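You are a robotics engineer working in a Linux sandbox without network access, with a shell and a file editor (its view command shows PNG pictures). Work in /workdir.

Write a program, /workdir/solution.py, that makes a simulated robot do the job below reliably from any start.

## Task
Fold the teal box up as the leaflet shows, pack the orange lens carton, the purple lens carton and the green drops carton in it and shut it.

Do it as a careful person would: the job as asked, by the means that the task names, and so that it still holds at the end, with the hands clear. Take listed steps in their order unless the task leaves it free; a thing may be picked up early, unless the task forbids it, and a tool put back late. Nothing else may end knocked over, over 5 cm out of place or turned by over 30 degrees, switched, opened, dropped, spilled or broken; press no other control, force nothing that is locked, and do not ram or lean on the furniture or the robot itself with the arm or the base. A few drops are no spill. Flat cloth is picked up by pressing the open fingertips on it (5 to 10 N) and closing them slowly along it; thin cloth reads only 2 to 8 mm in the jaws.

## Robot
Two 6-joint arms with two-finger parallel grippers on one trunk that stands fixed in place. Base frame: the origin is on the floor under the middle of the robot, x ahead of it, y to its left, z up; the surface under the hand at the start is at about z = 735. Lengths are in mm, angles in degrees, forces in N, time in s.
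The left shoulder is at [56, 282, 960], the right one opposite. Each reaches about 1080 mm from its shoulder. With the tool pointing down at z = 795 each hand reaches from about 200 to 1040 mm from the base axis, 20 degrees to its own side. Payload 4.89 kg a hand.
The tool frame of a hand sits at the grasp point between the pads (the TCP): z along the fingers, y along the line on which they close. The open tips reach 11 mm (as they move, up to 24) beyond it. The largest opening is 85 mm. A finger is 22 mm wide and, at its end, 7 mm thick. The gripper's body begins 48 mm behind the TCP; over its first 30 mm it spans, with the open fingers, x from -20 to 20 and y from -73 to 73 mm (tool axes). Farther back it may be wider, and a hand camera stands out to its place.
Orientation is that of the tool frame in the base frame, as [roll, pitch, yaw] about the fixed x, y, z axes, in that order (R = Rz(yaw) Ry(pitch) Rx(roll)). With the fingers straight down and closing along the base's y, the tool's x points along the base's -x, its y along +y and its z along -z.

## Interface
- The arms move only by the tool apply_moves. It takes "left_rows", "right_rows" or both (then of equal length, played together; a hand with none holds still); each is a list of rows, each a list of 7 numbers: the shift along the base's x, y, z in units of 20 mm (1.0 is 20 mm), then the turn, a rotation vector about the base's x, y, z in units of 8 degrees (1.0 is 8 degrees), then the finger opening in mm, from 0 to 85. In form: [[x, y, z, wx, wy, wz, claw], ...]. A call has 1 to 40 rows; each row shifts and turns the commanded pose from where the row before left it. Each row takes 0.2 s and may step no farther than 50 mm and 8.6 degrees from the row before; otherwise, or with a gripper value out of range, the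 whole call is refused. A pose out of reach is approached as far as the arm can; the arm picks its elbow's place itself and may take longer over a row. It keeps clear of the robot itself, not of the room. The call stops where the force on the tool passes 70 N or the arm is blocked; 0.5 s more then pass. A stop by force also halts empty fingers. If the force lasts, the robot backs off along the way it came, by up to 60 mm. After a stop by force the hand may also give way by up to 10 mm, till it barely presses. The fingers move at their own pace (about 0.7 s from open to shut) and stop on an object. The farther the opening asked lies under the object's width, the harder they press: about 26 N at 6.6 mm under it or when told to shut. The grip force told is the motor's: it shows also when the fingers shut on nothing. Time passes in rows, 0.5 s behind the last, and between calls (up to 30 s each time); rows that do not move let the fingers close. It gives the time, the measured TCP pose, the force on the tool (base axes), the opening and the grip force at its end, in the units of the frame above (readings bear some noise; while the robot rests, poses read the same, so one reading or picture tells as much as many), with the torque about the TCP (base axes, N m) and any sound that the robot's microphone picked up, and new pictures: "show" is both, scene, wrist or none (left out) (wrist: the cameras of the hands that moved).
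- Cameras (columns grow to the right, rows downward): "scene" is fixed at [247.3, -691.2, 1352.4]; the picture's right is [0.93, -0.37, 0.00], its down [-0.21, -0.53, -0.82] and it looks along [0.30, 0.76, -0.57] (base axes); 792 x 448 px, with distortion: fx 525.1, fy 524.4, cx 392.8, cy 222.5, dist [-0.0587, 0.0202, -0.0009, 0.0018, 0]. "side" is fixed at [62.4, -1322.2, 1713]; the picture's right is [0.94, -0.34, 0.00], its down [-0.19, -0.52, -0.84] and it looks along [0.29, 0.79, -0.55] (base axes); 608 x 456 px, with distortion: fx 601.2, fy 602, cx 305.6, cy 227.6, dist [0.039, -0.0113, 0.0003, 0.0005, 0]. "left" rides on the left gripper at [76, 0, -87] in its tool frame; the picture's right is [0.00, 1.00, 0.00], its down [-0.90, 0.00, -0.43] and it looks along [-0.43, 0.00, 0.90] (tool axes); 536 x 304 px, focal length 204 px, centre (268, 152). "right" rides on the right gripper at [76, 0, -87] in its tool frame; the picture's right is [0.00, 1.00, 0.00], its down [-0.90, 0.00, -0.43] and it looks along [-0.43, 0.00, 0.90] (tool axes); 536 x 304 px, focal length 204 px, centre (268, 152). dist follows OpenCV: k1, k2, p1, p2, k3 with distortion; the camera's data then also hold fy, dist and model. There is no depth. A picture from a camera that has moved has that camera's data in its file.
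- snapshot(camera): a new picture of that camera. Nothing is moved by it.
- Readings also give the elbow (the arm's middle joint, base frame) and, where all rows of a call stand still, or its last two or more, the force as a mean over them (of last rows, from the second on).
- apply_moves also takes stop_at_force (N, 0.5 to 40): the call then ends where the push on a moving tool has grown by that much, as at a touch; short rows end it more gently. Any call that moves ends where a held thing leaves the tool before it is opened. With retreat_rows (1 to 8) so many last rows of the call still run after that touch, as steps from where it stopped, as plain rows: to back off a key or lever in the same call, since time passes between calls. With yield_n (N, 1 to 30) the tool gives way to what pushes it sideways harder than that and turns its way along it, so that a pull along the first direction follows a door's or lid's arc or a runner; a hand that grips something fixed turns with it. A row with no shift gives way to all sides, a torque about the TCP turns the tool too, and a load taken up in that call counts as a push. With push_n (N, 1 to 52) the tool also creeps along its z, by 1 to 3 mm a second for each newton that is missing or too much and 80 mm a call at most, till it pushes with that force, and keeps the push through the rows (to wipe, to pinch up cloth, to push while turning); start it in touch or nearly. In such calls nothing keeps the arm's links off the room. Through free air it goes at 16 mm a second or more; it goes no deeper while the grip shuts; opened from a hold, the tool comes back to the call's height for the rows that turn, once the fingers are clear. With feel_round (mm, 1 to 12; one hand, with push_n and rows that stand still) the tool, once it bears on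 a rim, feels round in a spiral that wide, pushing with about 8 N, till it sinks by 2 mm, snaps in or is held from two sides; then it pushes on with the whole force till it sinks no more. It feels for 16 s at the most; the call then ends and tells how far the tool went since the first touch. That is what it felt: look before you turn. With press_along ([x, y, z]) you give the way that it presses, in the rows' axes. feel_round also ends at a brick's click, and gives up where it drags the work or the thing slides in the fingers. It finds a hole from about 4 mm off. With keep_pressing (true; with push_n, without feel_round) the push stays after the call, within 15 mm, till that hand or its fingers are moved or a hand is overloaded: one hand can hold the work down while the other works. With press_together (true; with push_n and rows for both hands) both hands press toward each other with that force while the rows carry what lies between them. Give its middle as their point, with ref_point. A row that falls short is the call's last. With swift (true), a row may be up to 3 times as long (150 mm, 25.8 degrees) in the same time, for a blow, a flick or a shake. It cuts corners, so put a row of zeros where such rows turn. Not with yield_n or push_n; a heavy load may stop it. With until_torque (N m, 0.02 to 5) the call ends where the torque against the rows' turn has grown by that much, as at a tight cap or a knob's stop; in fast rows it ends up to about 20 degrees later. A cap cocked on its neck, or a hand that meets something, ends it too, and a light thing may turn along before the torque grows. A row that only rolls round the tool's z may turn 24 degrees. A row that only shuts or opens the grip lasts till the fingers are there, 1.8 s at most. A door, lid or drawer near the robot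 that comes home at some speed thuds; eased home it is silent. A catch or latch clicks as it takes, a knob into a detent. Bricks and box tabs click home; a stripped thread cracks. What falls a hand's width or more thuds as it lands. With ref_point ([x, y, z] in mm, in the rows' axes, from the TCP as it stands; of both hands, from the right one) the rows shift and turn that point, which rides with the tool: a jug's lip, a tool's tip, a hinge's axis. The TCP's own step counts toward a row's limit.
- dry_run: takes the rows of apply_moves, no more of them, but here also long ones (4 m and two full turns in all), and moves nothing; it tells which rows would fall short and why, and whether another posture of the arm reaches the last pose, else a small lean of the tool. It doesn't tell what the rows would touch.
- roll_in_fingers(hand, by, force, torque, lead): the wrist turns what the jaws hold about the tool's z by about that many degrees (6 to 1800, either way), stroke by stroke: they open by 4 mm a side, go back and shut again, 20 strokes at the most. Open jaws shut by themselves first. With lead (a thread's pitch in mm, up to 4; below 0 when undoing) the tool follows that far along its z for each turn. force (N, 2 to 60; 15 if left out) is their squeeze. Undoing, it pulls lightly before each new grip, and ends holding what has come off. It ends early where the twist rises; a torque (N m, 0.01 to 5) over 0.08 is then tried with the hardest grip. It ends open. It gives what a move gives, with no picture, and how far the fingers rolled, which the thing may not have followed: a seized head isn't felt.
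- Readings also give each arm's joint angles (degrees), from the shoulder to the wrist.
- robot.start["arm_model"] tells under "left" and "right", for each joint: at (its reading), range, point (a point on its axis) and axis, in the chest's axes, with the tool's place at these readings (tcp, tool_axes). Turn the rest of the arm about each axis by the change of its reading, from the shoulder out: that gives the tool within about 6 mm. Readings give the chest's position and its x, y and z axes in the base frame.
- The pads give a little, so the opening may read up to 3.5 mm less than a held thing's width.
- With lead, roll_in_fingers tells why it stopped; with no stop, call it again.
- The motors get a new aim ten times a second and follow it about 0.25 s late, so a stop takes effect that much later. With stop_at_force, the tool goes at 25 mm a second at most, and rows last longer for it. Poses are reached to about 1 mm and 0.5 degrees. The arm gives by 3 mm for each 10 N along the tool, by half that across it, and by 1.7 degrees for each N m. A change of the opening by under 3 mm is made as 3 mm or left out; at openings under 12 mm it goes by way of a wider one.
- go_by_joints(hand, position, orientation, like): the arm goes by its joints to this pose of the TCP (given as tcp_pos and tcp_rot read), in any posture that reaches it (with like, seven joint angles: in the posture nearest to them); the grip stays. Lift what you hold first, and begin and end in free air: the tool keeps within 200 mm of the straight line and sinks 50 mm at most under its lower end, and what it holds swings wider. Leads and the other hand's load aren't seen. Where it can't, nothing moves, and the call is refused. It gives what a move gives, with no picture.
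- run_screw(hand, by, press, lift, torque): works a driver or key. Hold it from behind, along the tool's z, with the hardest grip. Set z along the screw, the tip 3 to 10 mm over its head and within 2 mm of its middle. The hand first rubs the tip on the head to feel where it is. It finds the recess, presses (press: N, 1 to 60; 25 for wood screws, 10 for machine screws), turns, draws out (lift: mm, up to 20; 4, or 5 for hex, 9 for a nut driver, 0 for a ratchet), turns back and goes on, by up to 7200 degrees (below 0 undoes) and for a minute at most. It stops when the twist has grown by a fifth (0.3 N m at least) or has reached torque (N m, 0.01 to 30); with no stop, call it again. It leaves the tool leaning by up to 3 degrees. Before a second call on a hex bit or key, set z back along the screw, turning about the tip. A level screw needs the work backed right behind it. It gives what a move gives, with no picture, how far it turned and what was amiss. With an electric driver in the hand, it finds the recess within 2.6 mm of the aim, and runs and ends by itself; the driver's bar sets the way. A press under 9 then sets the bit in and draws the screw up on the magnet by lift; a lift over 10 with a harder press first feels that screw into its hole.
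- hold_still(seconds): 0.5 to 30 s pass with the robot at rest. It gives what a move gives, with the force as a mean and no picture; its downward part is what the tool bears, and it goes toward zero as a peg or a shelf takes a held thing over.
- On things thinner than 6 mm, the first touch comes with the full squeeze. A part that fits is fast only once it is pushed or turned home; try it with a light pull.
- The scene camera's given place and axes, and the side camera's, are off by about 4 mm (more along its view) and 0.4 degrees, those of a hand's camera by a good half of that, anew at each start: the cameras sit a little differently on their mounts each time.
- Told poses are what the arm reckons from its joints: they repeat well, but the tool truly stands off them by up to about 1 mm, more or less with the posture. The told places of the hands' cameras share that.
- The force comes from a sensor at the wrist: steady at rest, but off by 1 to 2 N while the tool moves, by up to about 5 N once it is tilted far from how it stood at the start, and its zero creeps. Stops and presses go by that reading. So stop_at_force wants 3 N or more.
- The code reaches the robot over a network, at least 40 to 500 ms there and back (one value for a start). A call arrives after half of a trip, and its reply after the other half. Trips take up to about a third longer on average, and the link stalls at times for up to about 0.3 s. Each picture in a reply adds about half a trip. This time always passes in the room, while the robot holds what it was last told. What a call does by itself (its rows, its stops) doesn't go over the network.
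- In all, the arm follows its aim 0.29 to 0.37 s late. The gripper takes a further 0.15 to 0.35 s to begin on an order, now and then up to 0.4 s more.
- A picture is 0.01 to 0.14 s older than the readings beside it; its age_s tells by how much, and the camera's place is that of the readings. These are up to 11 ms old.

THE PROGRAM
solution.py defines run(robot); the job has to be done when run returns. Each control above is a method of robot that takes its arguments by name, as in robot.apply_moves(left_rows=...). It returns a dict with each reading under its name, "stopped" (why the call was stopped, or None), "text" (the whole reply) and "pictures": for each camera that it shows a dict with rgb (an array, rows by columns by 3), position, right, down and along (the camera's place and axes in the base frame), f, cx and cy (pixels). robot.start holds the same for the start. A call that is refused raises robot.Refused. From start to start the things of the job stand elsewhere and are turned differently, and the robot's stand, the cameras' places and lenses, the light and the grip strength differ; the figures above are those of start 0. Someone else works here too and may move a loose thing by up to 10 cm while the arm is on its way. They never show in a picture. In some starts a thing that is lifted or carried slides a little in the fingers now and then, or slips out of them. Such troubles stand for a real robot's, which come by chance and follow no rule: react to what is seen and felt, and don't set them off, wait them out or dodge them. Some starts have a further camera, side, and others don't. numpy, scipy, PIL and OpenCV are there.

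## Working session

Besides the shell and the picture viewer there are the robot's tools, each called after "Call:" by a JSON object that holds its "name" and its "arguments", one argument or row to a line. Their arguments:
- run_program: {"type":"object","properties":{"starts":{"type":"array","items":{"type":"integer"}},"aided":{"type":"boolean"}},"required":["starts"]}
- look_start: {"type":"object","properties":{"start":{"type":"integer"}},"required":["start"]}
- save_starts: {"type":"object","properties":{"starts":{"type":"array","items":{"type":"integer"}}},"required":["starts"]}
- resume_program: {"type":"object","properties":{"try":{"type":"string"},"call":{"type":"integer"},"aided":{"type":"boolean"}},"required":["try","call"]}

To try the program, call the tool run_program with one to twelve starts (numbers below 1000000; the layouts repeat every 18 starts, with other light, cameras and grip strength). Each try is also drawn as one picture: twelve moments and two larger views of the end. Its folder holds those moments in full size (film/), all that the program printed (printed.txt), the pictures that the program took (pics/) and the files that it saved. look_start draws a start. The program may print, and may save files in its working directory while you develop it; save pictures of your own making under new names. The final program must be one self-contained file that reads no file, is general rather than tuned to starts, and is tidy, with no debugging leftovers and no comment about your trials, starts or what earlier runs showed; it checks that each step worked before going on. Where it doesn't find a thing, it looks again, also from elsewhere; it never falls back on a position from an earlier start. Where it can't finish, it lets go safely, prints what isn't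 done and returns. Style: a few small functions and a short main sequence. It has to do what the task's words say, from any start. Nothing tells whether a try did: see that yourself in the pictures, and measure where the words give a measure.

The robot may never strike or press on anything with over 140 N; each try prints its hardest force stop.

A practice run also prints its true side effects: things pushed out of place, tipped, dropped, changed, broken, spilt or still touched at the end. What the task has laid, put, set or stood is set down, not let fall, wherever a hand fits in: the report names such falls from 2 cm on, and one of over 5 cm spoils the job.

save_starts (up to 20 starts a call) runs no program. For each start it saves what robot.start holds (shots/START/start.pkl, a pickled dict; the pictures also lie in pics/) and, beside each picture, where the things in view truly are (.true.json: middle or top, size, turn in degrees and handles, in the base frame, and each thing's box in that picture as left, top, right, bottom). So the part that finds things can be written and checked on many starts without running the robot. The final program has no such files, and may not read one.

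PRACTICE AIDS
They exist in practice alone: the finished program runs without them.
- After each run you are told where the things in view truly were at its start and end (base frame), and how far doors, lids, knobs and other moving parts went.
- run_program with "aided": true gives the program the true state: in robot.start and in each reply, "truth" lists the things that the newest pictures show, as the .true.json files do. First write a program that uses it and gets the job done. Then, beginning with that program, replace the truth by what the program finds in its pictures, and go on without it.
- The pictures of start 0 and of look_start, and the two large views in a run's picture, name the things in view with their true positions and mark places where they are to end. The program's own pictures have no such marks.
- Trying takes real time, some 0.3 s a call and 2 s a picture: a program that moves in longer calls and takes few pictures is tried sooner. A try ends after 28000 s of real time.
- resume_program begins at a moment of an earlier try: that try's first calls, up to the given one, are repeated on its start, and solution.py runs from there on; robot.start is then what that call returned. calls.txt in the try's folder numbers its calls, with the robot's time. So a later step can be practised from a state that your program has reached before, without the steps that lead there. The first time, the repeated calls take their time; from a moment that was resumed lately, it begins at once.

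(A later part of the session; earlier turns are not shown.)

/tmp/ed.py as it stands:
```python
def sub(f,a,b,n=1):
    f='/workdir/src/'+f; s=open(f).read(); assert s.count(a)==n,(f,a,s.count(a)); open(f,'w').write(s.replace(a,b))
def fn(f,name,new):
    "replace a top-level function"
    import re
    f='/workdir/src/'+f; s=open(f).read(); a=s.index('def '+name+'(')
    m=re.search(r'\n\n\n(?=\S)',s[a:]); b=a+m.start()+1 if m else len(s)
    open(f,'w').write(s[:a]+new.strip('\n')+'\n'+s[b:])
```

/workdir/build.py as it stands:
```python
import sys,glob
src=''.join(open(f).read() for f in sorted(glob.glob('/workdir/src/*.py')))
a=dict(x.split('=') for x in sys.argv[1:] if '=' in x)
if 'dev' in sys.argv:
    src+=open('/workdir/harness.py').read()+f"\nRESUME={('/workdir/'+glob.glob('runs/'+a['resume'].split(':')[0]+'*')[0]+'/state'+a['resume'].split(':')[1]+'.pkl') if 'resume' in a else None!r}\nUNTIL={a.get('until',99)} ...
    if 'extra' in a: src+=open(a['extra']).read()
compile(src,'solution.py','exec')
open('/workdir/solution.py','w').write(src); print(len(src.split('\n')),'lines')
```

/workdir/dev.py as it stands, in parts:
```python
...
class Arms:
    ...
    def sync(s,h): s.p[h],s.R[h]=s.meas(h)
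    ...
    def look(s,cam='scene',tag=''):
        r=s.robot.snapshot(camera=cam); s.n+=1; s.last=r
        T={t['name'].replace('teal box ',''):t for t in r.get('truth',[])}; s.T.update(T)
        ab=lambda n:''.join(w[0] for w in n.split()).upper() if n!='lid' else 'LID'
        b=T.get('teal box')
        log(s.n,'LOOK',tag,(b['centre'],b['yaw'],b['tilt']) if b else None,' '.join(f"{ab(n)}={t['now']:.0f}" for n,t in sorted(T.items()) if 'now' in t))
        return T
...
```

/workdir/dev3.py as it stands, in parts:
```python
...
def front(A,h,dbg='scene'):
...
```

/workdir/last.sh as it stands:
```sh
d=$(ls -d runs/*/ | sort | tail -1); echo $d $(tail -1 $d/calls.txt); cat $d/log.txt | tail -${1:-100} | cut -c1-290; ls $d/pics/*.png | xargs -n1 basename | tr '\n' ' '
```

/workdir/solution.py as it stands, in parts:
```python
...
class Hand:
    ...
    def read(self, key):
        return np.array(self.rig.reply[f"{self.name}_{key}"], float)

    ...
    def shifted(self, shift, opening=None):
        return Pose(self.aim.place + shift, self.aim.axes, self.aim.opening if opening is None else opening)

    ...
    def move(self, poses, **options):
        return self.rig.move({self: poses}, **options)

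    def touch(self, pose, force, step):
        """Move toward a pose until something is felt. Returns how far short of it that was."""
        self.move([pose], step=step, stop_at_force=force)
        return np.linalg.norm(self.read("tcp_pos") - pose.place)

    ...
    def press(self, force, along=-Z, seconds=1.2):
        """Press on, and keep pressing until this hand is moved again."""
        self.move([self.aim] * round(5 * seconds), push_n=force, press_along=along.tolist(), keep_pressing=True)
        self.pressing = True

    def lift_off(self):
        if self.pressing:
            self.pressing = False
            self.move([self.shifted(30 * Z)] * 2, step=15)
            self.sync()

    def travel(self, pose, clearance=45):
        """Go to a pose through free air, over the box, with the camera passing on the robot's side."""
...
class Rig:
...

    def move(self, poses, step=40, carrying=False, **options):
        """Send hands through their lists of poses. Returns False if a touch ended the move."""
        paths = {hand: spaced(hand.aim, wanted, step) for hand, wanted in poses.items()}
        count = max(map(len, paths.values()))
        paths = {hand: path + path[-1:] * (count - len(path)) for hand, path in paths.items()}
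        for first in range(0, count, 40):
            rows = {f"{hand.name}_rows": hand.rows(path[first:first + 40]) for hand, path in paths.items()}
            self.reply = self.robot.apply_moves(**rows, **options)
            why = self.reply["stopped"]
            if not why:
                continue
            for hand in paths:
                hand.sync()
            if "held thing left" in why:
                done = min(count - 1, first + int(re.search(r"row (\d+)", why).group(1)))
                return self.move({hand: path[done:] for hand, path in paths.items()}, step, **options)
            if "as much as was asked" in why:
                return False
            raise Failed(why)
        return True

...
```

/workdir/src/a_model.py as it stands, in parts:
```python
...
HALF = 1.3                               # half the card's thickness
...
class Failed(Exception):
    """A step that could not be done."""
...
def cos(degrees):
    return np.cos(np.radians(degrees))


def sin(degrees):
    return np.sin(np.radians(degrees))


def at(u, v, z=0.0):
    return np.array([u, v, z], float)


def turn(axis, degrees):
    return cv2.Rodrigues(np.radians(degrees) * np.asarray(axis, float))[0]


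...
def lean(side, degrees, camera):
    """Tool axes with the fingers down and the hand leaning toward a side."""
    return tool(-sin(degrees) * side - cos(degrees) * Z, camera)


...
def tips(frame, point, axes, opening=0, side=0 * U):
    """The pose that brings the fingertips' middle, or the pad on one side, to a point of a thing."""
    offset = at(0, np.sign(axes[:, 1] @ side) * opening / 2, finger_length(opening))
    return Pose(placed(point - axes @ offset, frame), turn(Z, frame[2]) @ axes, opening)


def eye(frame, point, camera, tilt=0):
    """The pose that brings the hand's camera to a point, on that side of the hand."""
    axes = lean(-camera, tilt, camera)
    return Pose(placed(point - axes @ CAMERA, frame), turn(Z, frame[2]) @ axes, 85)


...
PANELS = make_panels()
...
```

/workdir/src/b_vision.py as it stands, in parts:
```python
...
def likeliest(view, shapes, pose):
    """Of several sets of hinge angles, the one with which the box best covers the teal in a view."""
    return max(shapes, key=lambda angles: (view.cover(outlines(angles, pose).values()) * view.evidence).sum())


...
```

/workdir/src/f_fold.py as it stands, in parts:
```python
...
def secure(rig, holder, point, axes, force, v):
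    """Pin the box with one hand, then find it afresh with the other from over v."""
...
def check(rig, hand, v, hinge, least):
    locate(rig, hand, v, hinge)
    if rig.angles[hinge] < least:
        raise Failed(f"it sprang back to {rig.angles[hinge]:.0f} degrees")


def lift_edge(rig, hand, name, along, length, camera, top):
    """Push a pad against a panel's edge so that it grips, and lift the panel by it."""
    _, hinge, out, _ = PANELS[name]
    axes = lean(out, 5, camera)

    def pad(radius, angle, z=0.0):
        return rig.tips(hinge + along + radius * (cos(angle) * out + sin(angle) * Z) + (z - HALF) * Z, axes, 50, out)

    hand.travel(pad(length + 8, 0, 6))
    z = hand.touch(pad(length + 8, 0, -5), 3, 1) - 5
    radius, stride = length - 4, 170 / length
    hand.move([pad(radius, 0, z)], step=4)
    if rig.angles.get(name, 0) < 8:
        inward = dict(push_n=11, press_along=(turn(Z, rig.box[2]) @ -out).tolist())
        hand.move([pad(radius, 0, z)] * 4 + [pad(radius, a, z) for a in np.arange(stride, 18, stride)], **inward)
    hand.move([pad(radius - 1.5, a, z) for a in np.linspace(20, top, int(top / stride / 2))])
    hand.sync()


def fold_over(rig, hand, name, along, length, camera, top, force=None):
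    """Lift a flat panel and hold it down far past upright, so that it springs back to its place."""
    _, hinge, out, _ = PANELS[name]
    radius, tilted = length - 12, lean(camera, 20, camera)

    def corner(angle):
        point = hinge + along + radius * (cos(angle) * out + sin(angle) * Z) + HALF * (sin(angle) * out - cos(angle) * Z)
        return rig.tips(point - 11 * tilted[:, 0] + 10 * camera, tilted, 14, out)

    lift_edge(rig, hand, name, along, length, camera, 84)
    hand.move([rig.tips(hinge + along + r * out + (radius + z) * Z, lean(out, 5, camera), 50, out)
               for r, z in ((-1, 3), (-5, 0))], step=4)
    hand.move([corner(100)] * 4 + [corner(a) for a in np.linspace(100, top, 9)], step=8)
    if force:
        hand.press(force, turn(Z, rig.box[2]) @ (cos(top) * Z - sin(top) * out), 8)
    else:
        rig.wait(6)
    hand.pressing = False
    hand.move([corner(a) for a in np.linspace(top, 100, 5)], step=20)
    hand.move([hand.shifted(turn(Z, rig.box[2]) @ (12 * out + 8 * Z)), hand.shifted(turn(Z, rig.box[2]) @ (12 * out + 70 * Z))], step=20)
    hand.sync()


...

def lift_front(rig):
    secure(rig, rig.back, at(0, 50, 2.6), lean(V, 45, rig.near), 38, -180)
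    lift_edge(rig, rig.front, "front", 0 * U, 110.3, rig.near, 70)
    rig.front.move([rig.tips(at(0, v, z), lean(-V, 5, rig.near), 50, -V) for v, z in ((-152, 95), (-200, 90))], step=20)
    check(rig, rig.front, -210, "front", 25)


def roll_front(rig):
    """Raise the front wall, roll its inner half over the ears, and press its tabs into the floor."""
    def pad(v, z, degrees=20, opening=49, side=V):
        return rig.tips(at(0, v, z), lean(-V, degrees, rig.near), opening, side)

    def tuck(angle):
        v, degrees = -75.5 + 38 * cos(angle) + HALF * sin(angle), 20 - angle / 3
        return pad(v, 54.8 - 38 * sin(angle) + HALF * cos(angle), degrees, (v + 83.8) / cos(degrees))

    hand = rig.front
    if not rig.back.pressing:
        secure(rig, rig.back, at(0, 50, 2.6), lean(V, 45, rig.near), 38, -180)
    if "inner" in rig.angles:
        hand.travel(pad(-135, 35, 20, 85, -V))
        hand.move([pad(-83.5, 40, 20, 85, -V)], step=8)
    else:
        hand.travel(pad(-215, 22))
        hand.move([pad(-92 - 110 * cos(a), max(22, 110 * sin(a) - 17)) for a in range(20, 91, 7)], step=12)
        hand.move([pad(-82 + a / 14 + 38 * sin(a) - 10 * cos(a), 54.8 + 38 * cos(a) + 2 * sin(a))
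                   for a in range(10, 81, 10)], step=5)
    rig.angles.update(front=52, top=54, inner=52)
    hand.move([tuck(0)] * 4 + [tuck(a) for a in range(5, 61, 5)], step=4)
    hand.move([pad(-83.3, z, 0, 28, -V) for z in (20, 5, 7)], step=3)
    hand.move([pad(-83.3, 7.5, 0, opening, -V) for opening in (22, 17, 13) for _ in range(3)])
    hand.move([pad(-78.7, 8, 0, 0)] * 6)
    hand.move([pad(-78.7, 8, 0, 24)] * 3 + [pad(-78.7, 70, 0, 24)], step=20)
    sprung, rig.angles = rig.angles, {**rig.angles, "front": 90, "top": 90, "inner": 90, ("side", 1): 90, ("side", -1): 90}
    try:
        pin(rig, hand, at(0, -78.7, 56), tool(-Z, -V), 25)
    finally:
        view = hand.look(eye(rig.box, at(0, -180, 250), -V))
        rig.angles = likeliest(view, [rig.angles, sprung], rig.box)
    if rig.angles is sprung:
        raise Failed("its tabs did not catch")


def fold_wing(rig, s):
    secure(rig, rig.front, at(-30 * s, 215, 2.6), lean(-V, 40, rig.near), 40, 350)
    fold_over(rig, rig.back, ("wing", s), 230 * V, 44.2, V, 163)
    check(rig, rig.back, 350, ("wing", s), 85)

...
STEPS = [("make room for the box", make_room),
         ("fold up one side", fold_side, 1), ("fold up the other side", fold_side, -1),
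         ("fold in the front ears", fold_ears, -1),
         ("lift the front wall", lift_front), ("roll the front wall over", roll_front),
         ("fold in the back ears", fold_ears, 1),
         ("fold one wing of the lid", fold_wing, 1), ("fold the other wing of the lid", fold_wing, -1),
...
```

```bash
cd /workdir; bash last.sh | sed 's/ o\[.*//' | cut -c1-260
```

```text
runs/039_start2/ 262 658.1 s apply_moves
===== 5 roll state 248
249 t625 travel<roll_front:1096 r[ -19.7 -238.3   13.6] F[-0.6  1.5  1.4] g49.1 e0.4 
250 t631 roll_front:1097 r[ -20.2 -115.1   84.2] F[-1.7  0.2  1. ] g49.1 e0.5 
          > [469.0, -19.0, 736.0] 0.0 FW=81 IW=6 LBE=-2 LFE=88 LS=84 RBE=-8 RFE=88 RS=85 WT=14
251 t635 roll_front:1098 r[-19.7 -64.   56.7] F[ 0.1 -0.5  4.6] g50.3 e1.5 
          > [469.0, -19.0, 736.0] 0.0 FW=91 IW=13 LBE=-2 LFE=98 LS=84 RBE=-8 RFE=99 RS=85 WT=63
252 t639 roll_front:1099 r[-19.5 -70.1  29.7] F[-0.7 -4.4 15.8] g30.8/8 e7.0 
          > [469.0, -19.0, 736.0] 0.0 FW=90 IW=95 LBE=-2 LFE=92 LS=86 RBE=-8 RFE=92 RS=86 WT=53
253 t641 roll_front:1100 r[-19.8 -70.2  16.7] F[ 2.6 -1.4  1. ] g28.7 e9.7 LEFT
          > [469.0, -19.0, 736.0] 0.0 FW=90 IW=95 LBE=-2 LFE=92 LS=87 RBE=-8 RFE=92 RS=87 WT=58
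254 t642 roll_front:1100 r[-19.7 -69.8   9.6] F[ 1.9 -4.2  5.7] g29.2 e2.6 
          > [469.0, -19.0, 736.0] 0.0 FW=90 IW=96 LBE=-2 LFE=92 LS=87 RBE=-8 RFE=92 RS=87 WT=60
255 t646 roll_front:1101 r[-19.8 -79.4   9.1] F[ 1.7 -5.1  4.1] g9.5/5 e1.9 
          > [469.0, -19.0, 736.0] 0.0 FW=90 IW=118 LBE=-2 LFE=90 LS=88 RBE=-8 RFE=90 RS=88 WT=61
256 t647 lift_off<roll_front:1103 l[-0.8 48.5 22.4] F[ 0.7 -0.4 -1.1] g0.0/28 e14.1 
257 t650 roll_front:1104 l[ 50.  -76.9  75.7] F[ 2.5  0.1 -0.4] g0.0/28 e0.2 
          > [469.0, -17.0, 736.0] 0.0 FW=90 IW=119 LBE=-2 LFE=90 LS=88 RBE=-8 RFE=90 RS=88 WT=61
258 t651 touch<roll_front:1105 l[ 50.3 -77.1  64.5] F[ 2.1 -0.7  1.4] g0.0/28 e14.6 TOUCH
          > [468.0, -17.0, 736.0] 0.0 FW=90 IW=118 LBE=-2 LFE=90 LS=88 RBE=-8 RFE=90 RS=88 WT=62
259 t653 press<roll_front:1106 l[ 51.  -77.2  60.6] F[-1.5  0.3 22.1] g0.0/28 e4.1 
          > [469.0, -17.0, 737.0] 0.0 FW=90 IW=103 LBE=-2 LFE=90 LS=89 RBE=-8 RFE=90 RS=89 WT=77
260 t656 roll_front:1107 r[-20.5 -89.8  71.6] F[-0.   0.1  0.9] g24.0 e1.9  heard: click, click
          > [462.0, -24.0, 737.0] 5.0 FW=90 IW=99 LBE=-2 LS=89 RBE=-8 RFE=90 RS=89 WT=80
261 t657 lift_off<roll_front:1108 l[ 50.3 -76.9  80.4] F[ 2.   0.3 -1. ] g0.0/28 e14.1 
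262 t658 roll_front:1109 l[ 49.5  22.8 100.7] F[ 2.  -1.3 -0.7] g0.0/28 e0.7 
          > [462.0, -23.0, 737.0] 5.0 FW=90 IW=99 LBE=-2 LFE=90 LS=89 RBE=-8 RS=89 WT=80
===== end 262
295_right.png 297_right.png 297_scene.png 298_right.png 298_scene.png 299_right.png 299_scene.png 300_right.png 300_scene.png 301_right.png 301_scene.png 302_right.png 302_scene.png 304_left.png 304_scene.png 305_left.png 305_scene.png 306_left.png 306_scene.p
```

```bash
cd /workdir; cat /tmp/ed.py; python3 - <<'E'
exec(open('/tmp/ed.py').read())
fn('f_fold','lift_edge','''def lift_edge(rig, hand, name, along, length, camera, force, tilt=5):
    """Lift a panel's edge off the table by the friction of a pad pushed against it, then tilt the pad under it.

    Returns a function that gives the hand's pose for the pad's place round the hinge."""
    _, hinge, out, _ = PANELS[name]
    level = 0.0

    def pad(radius, angle, degrees=5, z=0.0):
        point = hinge + along + radius * (cos(angle) * out + sin(angle) * Z) + (level + z - HALF) * Z
        return rig.tips(point, lean(out, degrees, camera), 50, out)

    hand.travel(pad(length + 8, 0, z=6))
    level = hand.touch(pad(length + 8, 0, z=-5), 3, 1) - 5
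    hand.move([pad(length - force / 3, 0)], step=4)
    if rig.angles.get(name, 0) < 8:
        angles = np.degrees(np.r_[0, 0, 0, 0:16:3] / length)
        hand.move([pad(length - force / 3, angle) for angle in angles]
                  + [pad(length - force / 3, angles[-1], degrees) for degrees in range(10, tilt + 1, 5)],
                  push_n=force, press_along=(turn(Z, rig.box[2]) @ -out).tolist())
    return pad
''')
sub('f_fold','''    lift_edge(rig, hand, name, along, length, camera, 84)
    hand.move([rig.tips(hinge + along + r * out + (radius + z) * Z, lean(out, 5, camera), 50, out)
               for r, z in ((-1, 3), (-5, 0))], step=4)
''','''    pad = lift_edge(rig, hand, name, along, length, camera, 11)
    hand.move([pad(length - 5.5, angle) for angle in np.linspace(22, 84, 12)])
    hand.sync()
    hand.move([pad(radius + 4, 91), pad(radius + 1.5, 97)], step=4)
''')
fn('f_fold','lift_front','''def lift_front(rig):
    secure(rig, rig.back, at(0, 50, 2.6), lean(V, 45, rig.near), 38, -180)
    pad = lift_edge(rig, rig.front, "front", 0 * U, 110.3, rig.near, 7, tilt=45)
    rig.front.move([pad(max(92, 112 - angle), angle, max(20, 55 - angle / 2)) for angle in range(9, 70, 3)]
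                   + [pad(140, 40, 20)], step=20)
    rig.front.sync()
    check(rig, rig.front, -210, "front", 25)
''')
fn('f_fold','roll_front','''def roll_front(rig):
    """Raise the front wall, roll its inner half over the ears, and hold the two together."""
    def pad(v, z, degrees=20, opening=49, side=V):
        return rig.tips(at(0, v, z) + 20 * rig.near, lean(-V, degrees, rig.near), opening, side)

    def tuck(angle):
        v, degrees = -75.5 + 38 * cos(angle) + HALF * sin(angle), 20 - angle / 3
        return pad(v, 56 - 38 * sin(angle) + HALF * cos(angle), degrees, (v + 83.8) / cos(degrees))

    hand = rig.front
    if "inner" in rig.angles:
        hand.travel(pad(-135, 35, 20, 85, -V))
        hand.move([pad(-83.5, 40, 20, 85, -V)], step=8)
    else:
        hand.travel(pad(-215, 22))
        hand.move([pad(-92 - 110 * cos(a), max(22, 110 * sin(a) - 17)) for a in range(20, 91, 7)], step=12)
        hand.move([pad(-82 + a / 14 + 38 * sin(a) - 10 * cos(a), 54.8 + 38 * cos(a) + 2 * sin(a))
                   for a in range(10, 81, 10)], step=5)
    rig.angles.update(front=52, top=35, inner=70)
    hand.move([tuck(0)] * 4 + [tuck(a) for a in range(5, 61, 5)], step=4)
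    hand.move([pad(-83.3, z, 0, 28, -V) for z in (20, 5, 7)], step=3)
    hand.move([pad(-83.3, 7.5, 0, opening, -V) for opening in (22, 17, 10) for _ in range(4)])


def lock_front(rig):
    """While one hand holds the front wall rolled over, the other presses its tabs into the floor."""
    holder, presser = rig.front, rig.back
    axes, top = lean(cos(25) * V - sin(25) * rig.near, 50, rig.near), at(0, -77, 56) - 50 * rig.near
    if not presser.pressing:
        secure(rig, presser, at(0, 50, 2.6), lean(V, 45, rig.near), 38, -180)
    roll_front(rig)
    presser.lift_off()
    presser.move([rig.tips(top + at(0, 100, 25), axes), rig.tips(top + 20 * Z, axes)], step=20)
    presser.touch(rig.tips(top - 6 * Z, axes), 5, 10)
    presser.press(30)
    holder.move([holder.shifted(0, 14)] * 8 + [holder.shifted(0, 24)] * 3 + [holder.shifted(70 * Z, 24)], step=20)
    presser.lift_off()
    presser.move([rig.tips(top + at(0, 180, 70), axes)])
    locked = {**rig.angles, **dict.fromkeys(("front", "top", "inner", ("side", 1), ("side", -1)), 90)}
    rig.angles = likeliest(holder.look(eye(rig.box, at(0, -180, 250), -V)), [locked, rig.angles], rig.box)
    if rig.angles is not locked:
        raise Failed("its tabs did not catch")
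''')
sub('f_fold','("roll the front wall over", roll_front)','("roll the front wall over and lock it", lock_front)')
sub('d_rig','step=40, carrying=False, **options','step=40, **options')
E
cat > /tmp/x1.py <<'E'
WATCH = ('lift_edge', 'lift_front')
_lock = lock_front
def lock_front(rig):
    global WATCH
    WATCH = ()
    _lock(rig)
STEPS[5] = ('lock', lock_front)
E
python3 build.py dev resume=037_start2:212 extra=/tmp/x1.py
```

```text
def sub(f,a,b,n=1):
    f='/workdir/src/'+f; s=open(f).read(); assert s.count(a)==n,(f,a,s.count(a)); open(f,'w').write(s.replace(a,b))
def fn(f,name,new):
    "replace a top-level function"
    import re
    f='/workdir/src/'+f; s=open(f).read(); a=s.index('def '+name+'(')
    m=re.search(r'\n\n\n(?=\S)',s[a:]); b=a+m.start()+1 if m else len(s)
    open(f,'w').write(s[:a]+new.strip('\n')+'\n'+s[b:])
1094 linesTraceback (most recent call last):
  File "<stdin>", line 2, in <module>
  File "<string>", line 6, in fn
FileNotFoundError: [Errno 2] No such file or directory: '/workdir/src/f_fold'
```

Call:
{"name": "resume_program", "arguments": {
  "try": "037_start2",
  "call": 212,
  "aided": true
}}

```text
start 2: the program crashed; ended at 521 s after 0 calls; force stops 0; side effects: parcel back is still touched; picture: runs/040_start2/film.png
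truly, at the start (base frame, mm): teal box middle [452.0, 145.0, 736.0], turned 1.0 degrees; orange lens carton middle [559.0, -322.0, 744.0], turned 42.0 degrees; teal box inside top [452.0, 146.0, 738.0], turned 1.0 degrees; purple lens carton middle [389.0, -286.0, 744.0], turned -69.0 degrees; green drops carton middle [567.0, -116.0, 744.0], turned -111.0 degrees; teal box right side middle [556.0, 146.0, 736.0], turned to -0.0 degrees (shut 90.0, open 0.0); teal box right back ear middle [554.0, 253.0, 736.0], turned to 0.0 degrees (shut 90.0, open 0.0); teal box back wall middle [451.0, 253.0, 736.0], turned to -0.0 degrees (shut 90.0, open 0.0); teal box right front ear middle [557.0, 38.0, 736.0], turned to -0.0 degrees (shut 90.0, open 0.0); teal box right lid wing middle [543.0, 360.0, 736.0], turned to 0.0 degrees (shut 90.0, open 0.0); box leaflet middle [813.0, 43.0, 868.0], turned -85.0 degrees; teal box front wall middle [454.0, 36.0, 736.0], turned to -0.0 degrees (shut 90.0, open 0.0); teal box lid middle [450.0, 356.0, 736.0], turned to 0.0 degrees (shut 90.0, open 0.0); teal box wall top middle [454.0, 6.0, 736.0], turned to -0.0 degrees (shut 90.0, open 0.0); teal box left side middle [349.0, 144.0, 736.0], turned to -0.0 degrees (shut 90.0, open 0.0); teal box left back ear middle [348.0, 251.0, 736.0], turned to 0.0 degrees (shut 90.0, open 0.0)
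truly, at the end (base frame, mm): teal box middle [467.0, -21.0, 736.0], turned 0.0 degrees; orange lens carton middle [545.0, -391.0, 744.0], turned 90.0 degrees; teal box inside top [467.0, -19.0, 738.0], turned 0.0 degrees; purple lens carton middle [401.0, -396.0, 744.0], turned 90.0 degrees; green drops carton middle [735.0, -270.0, 744.0], turned -90.0 degrees; teal box back wall middle [467.0, 87.0, 736.0], turned to -0.0 degrees (shut 90.0, open 0.0); teal box left front ear middle [417.0, -100.0, 766.0], turned to 88.3 degrees (shut 90.0, open 0.0); teal box left back ear middle [386.0, 86.0, 763.0], turned to -2.1 degrees (shut 90.0, open 0.0); teal box right back ear middle [550.0, 86.0, 763.0], turned to -8.0 degrees (shut 90.0, open 0.0); teal box lid middle [466.0, 190.0, 737.0], turned to 0.2 degrees (shut 90.0, open 0.0); teal box right front ear middle [517.0, -100.0, 765.0], turned to 88.1 degrees (shut 90.0, open 0.0); teal box front wall middle [467.0, -129.0, 737.0], turned to 0.0 degrees (shut 90.0, open 0.0); teal box left side middle [388.0, -21.0, 763.0], turned to 83.7 degrees (shut 90.0, open 0.0); teal box wall top middle [467.0, -159.0, 737.0], turned to -0.0 degrees (shut 90.0, open 0.0); teal box right lid wing middle [559.0, 194.0, 737.0], turned to 0.7 degrees (shut 90.0, open 0.0); teal box left lid wing middle [374.0, 193.0, 737.0], turned to 0.8 degrees (shut 90.0, open 0.0)
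truly, parts that move: teal box right side turns from 90 (shut) to 0 (open) degrees: -0 at the start, -0 to 90.4 on the way, 85.2 at the end; teal box right back ear turns from 90 (shut) to 0 (open) degrees: 0 at the start, -8.1 to 0 on the way, -8 at the end; teal box back wall turns from 90 (shut) to 0 (open) degrees: -0 at the start, -0.1 to 0.3 on the way, -0 at the end; teal box right front ear turns from 90 (shut) to 0 (open) degrees: -0 at the start, -8.1 to 150.8 on the way, 88.1 at the end; teal box right lid wing turns from 90 (shut) to 0 (open) degrees: 0 at the start, 0 to 0.7 on the way, 0.7 at the end; teal box front wall turns from 90 (shut) to 0 (open) degrees: -0 at the start, -0 to -0 on the way, 0 at the end; teal box lid turns from 90 (shut) to 0 (open) degrees: 0 at the start, -0.3 to 0.2 on the way, 0.2 at the end; teal box wall top turns from 90 (shut) to 0 (open) degrees: -0 at the start, -0 to -0 on the way, -0 at the end
Traceback (most recent call last):
  File "solution.py", line 1088, in <module>
    _lock = lock_front
            ^^^^^^^^^^
NameError: name 'lock_front' is not defined. Did you mean: 'lift_front'?
```

```bash
cd /workdir; bash last.sh 400 | sed 's/ o\[5.*//' | grep -v "travel<\|lift_off<\|withdraw" | cut -c1-220
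```

```text
runs/040_start2/ 212 521.0 s apply_movesls: cannot access 'runs/040_start2//pics/*.png': No such file or directory
basename: missing operand
Try 'basename --help' for more information.
```

```bash
cd /workdir; sed -i "s#f='/workdir/src/'+f;#f='/workdir/src/'+f.replace('.py','')+'.py';#" /tmp/ed.py; cp /tmp/ed.py /workdir/ed.py; python3 - <<'E'
exec(open('/tmp/ed.py').read())
fn('f_fold','lift_edge','''def lift_edge(rig, hand, name, along, length, camera, force, tilt=5):
    """Lift a panel's edge off the table by the friction of a pad pushed against it, then tilt the pad under it.

    Returns a function that gives the hand's pose for the pad's place round the hinge."""
    _, hinge, out, _ = PANELS[name]
    level = 0.0

    def pad(radius, angle, degrees=5, z=0.0):
        point = hinge + along + radius * (cos(angle) * out + sin(angle) * Z) + (level + z - HALF) * Z
        return rig.tips(point, lean(out, degrees, camera), 50, out)

    hand.travel(pad(length + 8, 0, z=6))
    level = hand.touch(pad(length + 8, 0, z=-5), 3, 1) - 5
    hand.move([pad(length - force / 3, 0)], step=4)
    if rig.angles.get(name, 0) < 8:
        angles = np.degrees(np.r_[0, 0, 0, 0:16:3] / length)
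        hand.move([pad(length - force / 3, angle) for angle in angles]
                  + [pad(length - force / 3, angles[-1], degrees) for degrees in range(10, tilt + 1, 5)],
                  push_n=force, press_along=(turn(Z, rig.box[2]) @ -out).tolist())
    return pad
''')
sub('f_fold','''    lift_edge(rig, hand, name, along, length, camera, 84)
    hand.move([rig.tips(hinge + along + r * out + (radius + z) * Z, lean(out, 5, camera), 50, out)
               for r, z in ((-1, 3), (-5, 0))], step=4)
''','''    pad = lift_edge(rig, hand, name, along, length, camera, 11)
    hand.move([pad(length - 5.5, angle) for angle in np.linspace(22, 84, 12)])
    hand.sync()
    hand.move([pad(radius + 4, 91), pad(radius + 1.5, 97)], step=4)
''')
fn('f_fold','lift_front','''def lift_front(rig):
    secure(rig, rig.back, at(0, 50, 2.6), lean(V, 45, rig.near), 38, -180)
    pad = lift_edge(rig, rig.front, "front", 0 * U, 110.3, rig.near, 7, tilt=45)
    rig.front.move([pad(max(92, 112 - angle), angle, max(20, 55 - angle / 2)) for angle in range(9, 70, 3)]
                   + [pad(140, 40, 20)], step=20)
    rig.front.sync()
    check(rig, rig.front, -210, "front", 25)
''')
fn('f_fold','roll_front','''def roll_front(rig):
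    """Raise the front wall, roll its inner half over the ears, and hold the two together."""
    def pad(v, z, degrees=20, opening=49, side=V):
        return rig.tips(at(0, v, z) + 20 * rig.near, lean(-V, degrees, rig.near), opening, side)

    def tuck(angle):
        v, degrees = -75.5 + 38 * cos(angle) + HALF * sin(angle), 20 - angle / 3
        return pad(v, 56 - 38 * sin(angle) + HALF * cos(angle), degrees, (v + 83.8) / cos(degrees))

    hand = rig.front
    if "inner" in rig.angles:
        hand.travel(pad(-135, 35, 20, 85, -V))
        hand.move([pad(-83.5, 40, 20, 85, -V)], step=8)
    else:
        hand.travel(pad(-215, 22))
        hand.move([pad(-92 - 110 * cos(a), max(22, 110 * sin(a) - 17)) for a in range(20, 91, 7)], step=12)
        hand.move([pad(-82 + a / 14 + 38 * sin(a) - 10 * cos(a), 54.8 + 38 * cos(a) + 2 * sin(a))
                   for a in range(10, 81, 10)], step=5)
    rig.angles.update(front=52, top=35, inner=70)
    hand.move([tuck(0)] * 4 + [tuck(a) for a in range(5, 61, 5)], step=4)
    hand.move([pad(-83.3, z, 0, 28, -V) for z in (20, 5, 7)], step=3)
    hand.move([pad(-83.3, 7.5, 0, opening, -V) for opening in (22, 17, 10) for _ in range(4)])


def lock_front(rig):
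    """While one hand holds the front wall rolled over, the other presses its tabs into the floor."""
    holder, presser = rig.front, rig.back
    axes, top = lean(cos(25) * V - sin(25) * rig.near, 50, rig.near), at(0, -77, 56) - 50 * rig.near
    if not presser.pressing:
        secure(rig, presser, at(0, 50, 2.6), lean(V, 45, rig.near), 38, -180)
    roll_front(rig)
    presser.lift_off()
    presser.move([rig.tips(top + at(0, 100, 25), axes), rig.tips(top + 20 * Z, axes)], step=20)
    presser.touch(rig.tips(top - 6 * Z, axes), 5, 10)
    presser.press(30)
    holder.move([holder.shifted(0, 14)] * 8 + [holder.shifted(0, 24)] * 3 + [holder.shifted(70 * Z, 24)], step=20)
    presser.lift_off()
    presser.move([rig.tips(top + at(0, 180, 70), axes)])
    locked = {**rig.angles, **dict.fromkeys(("front", "top", "inner", ("side", 1), ("side", -1)), 90)}
    rig.angles = likeliest(holder.look(eye(rig.box, at(0, -180, 250), -V)), [locked, rig.angles], rig.box)
    if rig.angles is not locked:
        raise Failed("its tabs did not catch")
''')
sub('f_fold','("roll the front wall over", roll_front)','("roll the front wall over and lock it", lock_front)')
sub('d_rig','step=40, carrying=False, **options','step=40, **options')
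E
python3 build.py dev resume=037_start2:212 extra=/tmp/x1.py && python3 -c "import solution"; rm -f log.txt; grep -n "def lock_front" solution.py
```

```text
1108 lines
854:def lock_front(rig):
1103:def lock_front(rig):
```

Call:
{"name": "resume_program", "arguments": {
  "try": "037_start2",
  "call": 212,
  "aided": true
}}

```text
start 2: the program ran to its end; ended at 1312 s after 303 calls; force stops 0; side effects: none; picture: runs/041_start2/film.png
truly, at the start (base frame, mm): teal box middle [452.0, 145.0, 736.0], turned 1.0 degrees; orange lens carton middle [559.0, -322.0, 744.0], turned 42.0 degrees; teal box inside top [452.0, 146.0, 738.0], turned 1.0 degrees; purple lens carton middle [389.0, -286.0, 744.0], turned -69.0 degrees; green drops carton middle [567.0, -116.0, 744.0], turned -111.0 degrees; teal box right side middle [556.0, 146.0, 736.0], turned to -0.0 degrees (shut 90.0, open 0.0); teal box right back ear middle [554.0, 253.0, 736.0], turned to 0.0 degrees (shut 90.0, open 0.0); teal box back wall middle [451.0, 253.0, 736.0], turned to -0.0 degrees (shut 90.0, open 0.0); teal box right front ear middle [557.0, 38.0, 736.0], turned to -0.0 degrees (shut 90.0, open 0.0); teal box right lid wing middle [543.0, 360.0, 736.0], turned to 0.0 degrees (shut 90.0, open 0.0); box leaflet middle [813.0, 43.0, 868.0], turned -85.0 degrees; teal box front wall middle [454.0, 36.0, 736.0], turned to -0.0 degrees (shut 90.0, open 0.0); teal box lid middle [450.0, 356.0, 736.0], turned to 0.0 degrees (shut 90.0, open 0.0); teal box wall top middle [454.0, 6.0, 736.0], turned to -0.0 degrees (shut 90.0, open 0.0); teal box left side middle [349.0, 144.0, 736.0], turned to -0.0 degrees (shut 90.0, open 0.0); teal box left back ear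 middle [348.0, 251.0, 736.0], turned to 0.0 degrees (shut 90.0, open 0.0)
truly, at the end (base frame, mm): teal box middle [478.0, 5.0, 736.0], turned 0.0 degrees; orange lens carton middle [433.0, -16.0, 747.0], turned 89.0 degrees; teal box inside top [478.0, 6.0, 738.0], turned 0.0 degrees; purple lens carton middle [495.0, -15.0, 747.0], turned 89.0 degrees
truly, parts that move: teal box right side turns from 90 (shut) to 0 (open) degrees: -0 at the start, -0 to 90.2 on the way, 89.4 at the end; teal box right back ear turns from 90 (shut) to 0 (open) degrees: 0 at the start, -8 to 150.4 on the way, 89.4 at the end; teal box back wall turns from 90 (shut) to 0 (open) degrees: -0 at the start, -1.3 to 90.5 on the way, 86.7 at the end; teal box right front ear turns from 90 (shut) to 0 (open) degrees: -0 at the start, -0 to 92.2 on the way, 89.6 at the end; teal box right lid wing turns from 90 (shut) to 0 (open) degrees: 0 at the start, 0 to 169.1 on the way, 90.6 at the end; teal box front wall turns from 90 (shut) to 0 (open) degrees: -0 at the start, -0.1 to 90.6 on the way, 89.5 at the end; teal box lid turns from 90 (shut) to 0 (open) degrees: 0 at the start, -2.6 to 82.9 on the way, 81.8 at the end; teal box wall top turns from 90 (shut) to 0 (open) degrees: -0 at the start, -0 to 93.9 on the way, 92.2 at the end
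Could not shut the lid: the lid did not stay shut
Could not shut the lid: the lid did not stay shut
Could not shut the lid: the lid did not stay shut
Could not shut the lid: the lid did not stay shut
Could not shut the lid: the lid did not stay shut
Not done: shut the lid
```

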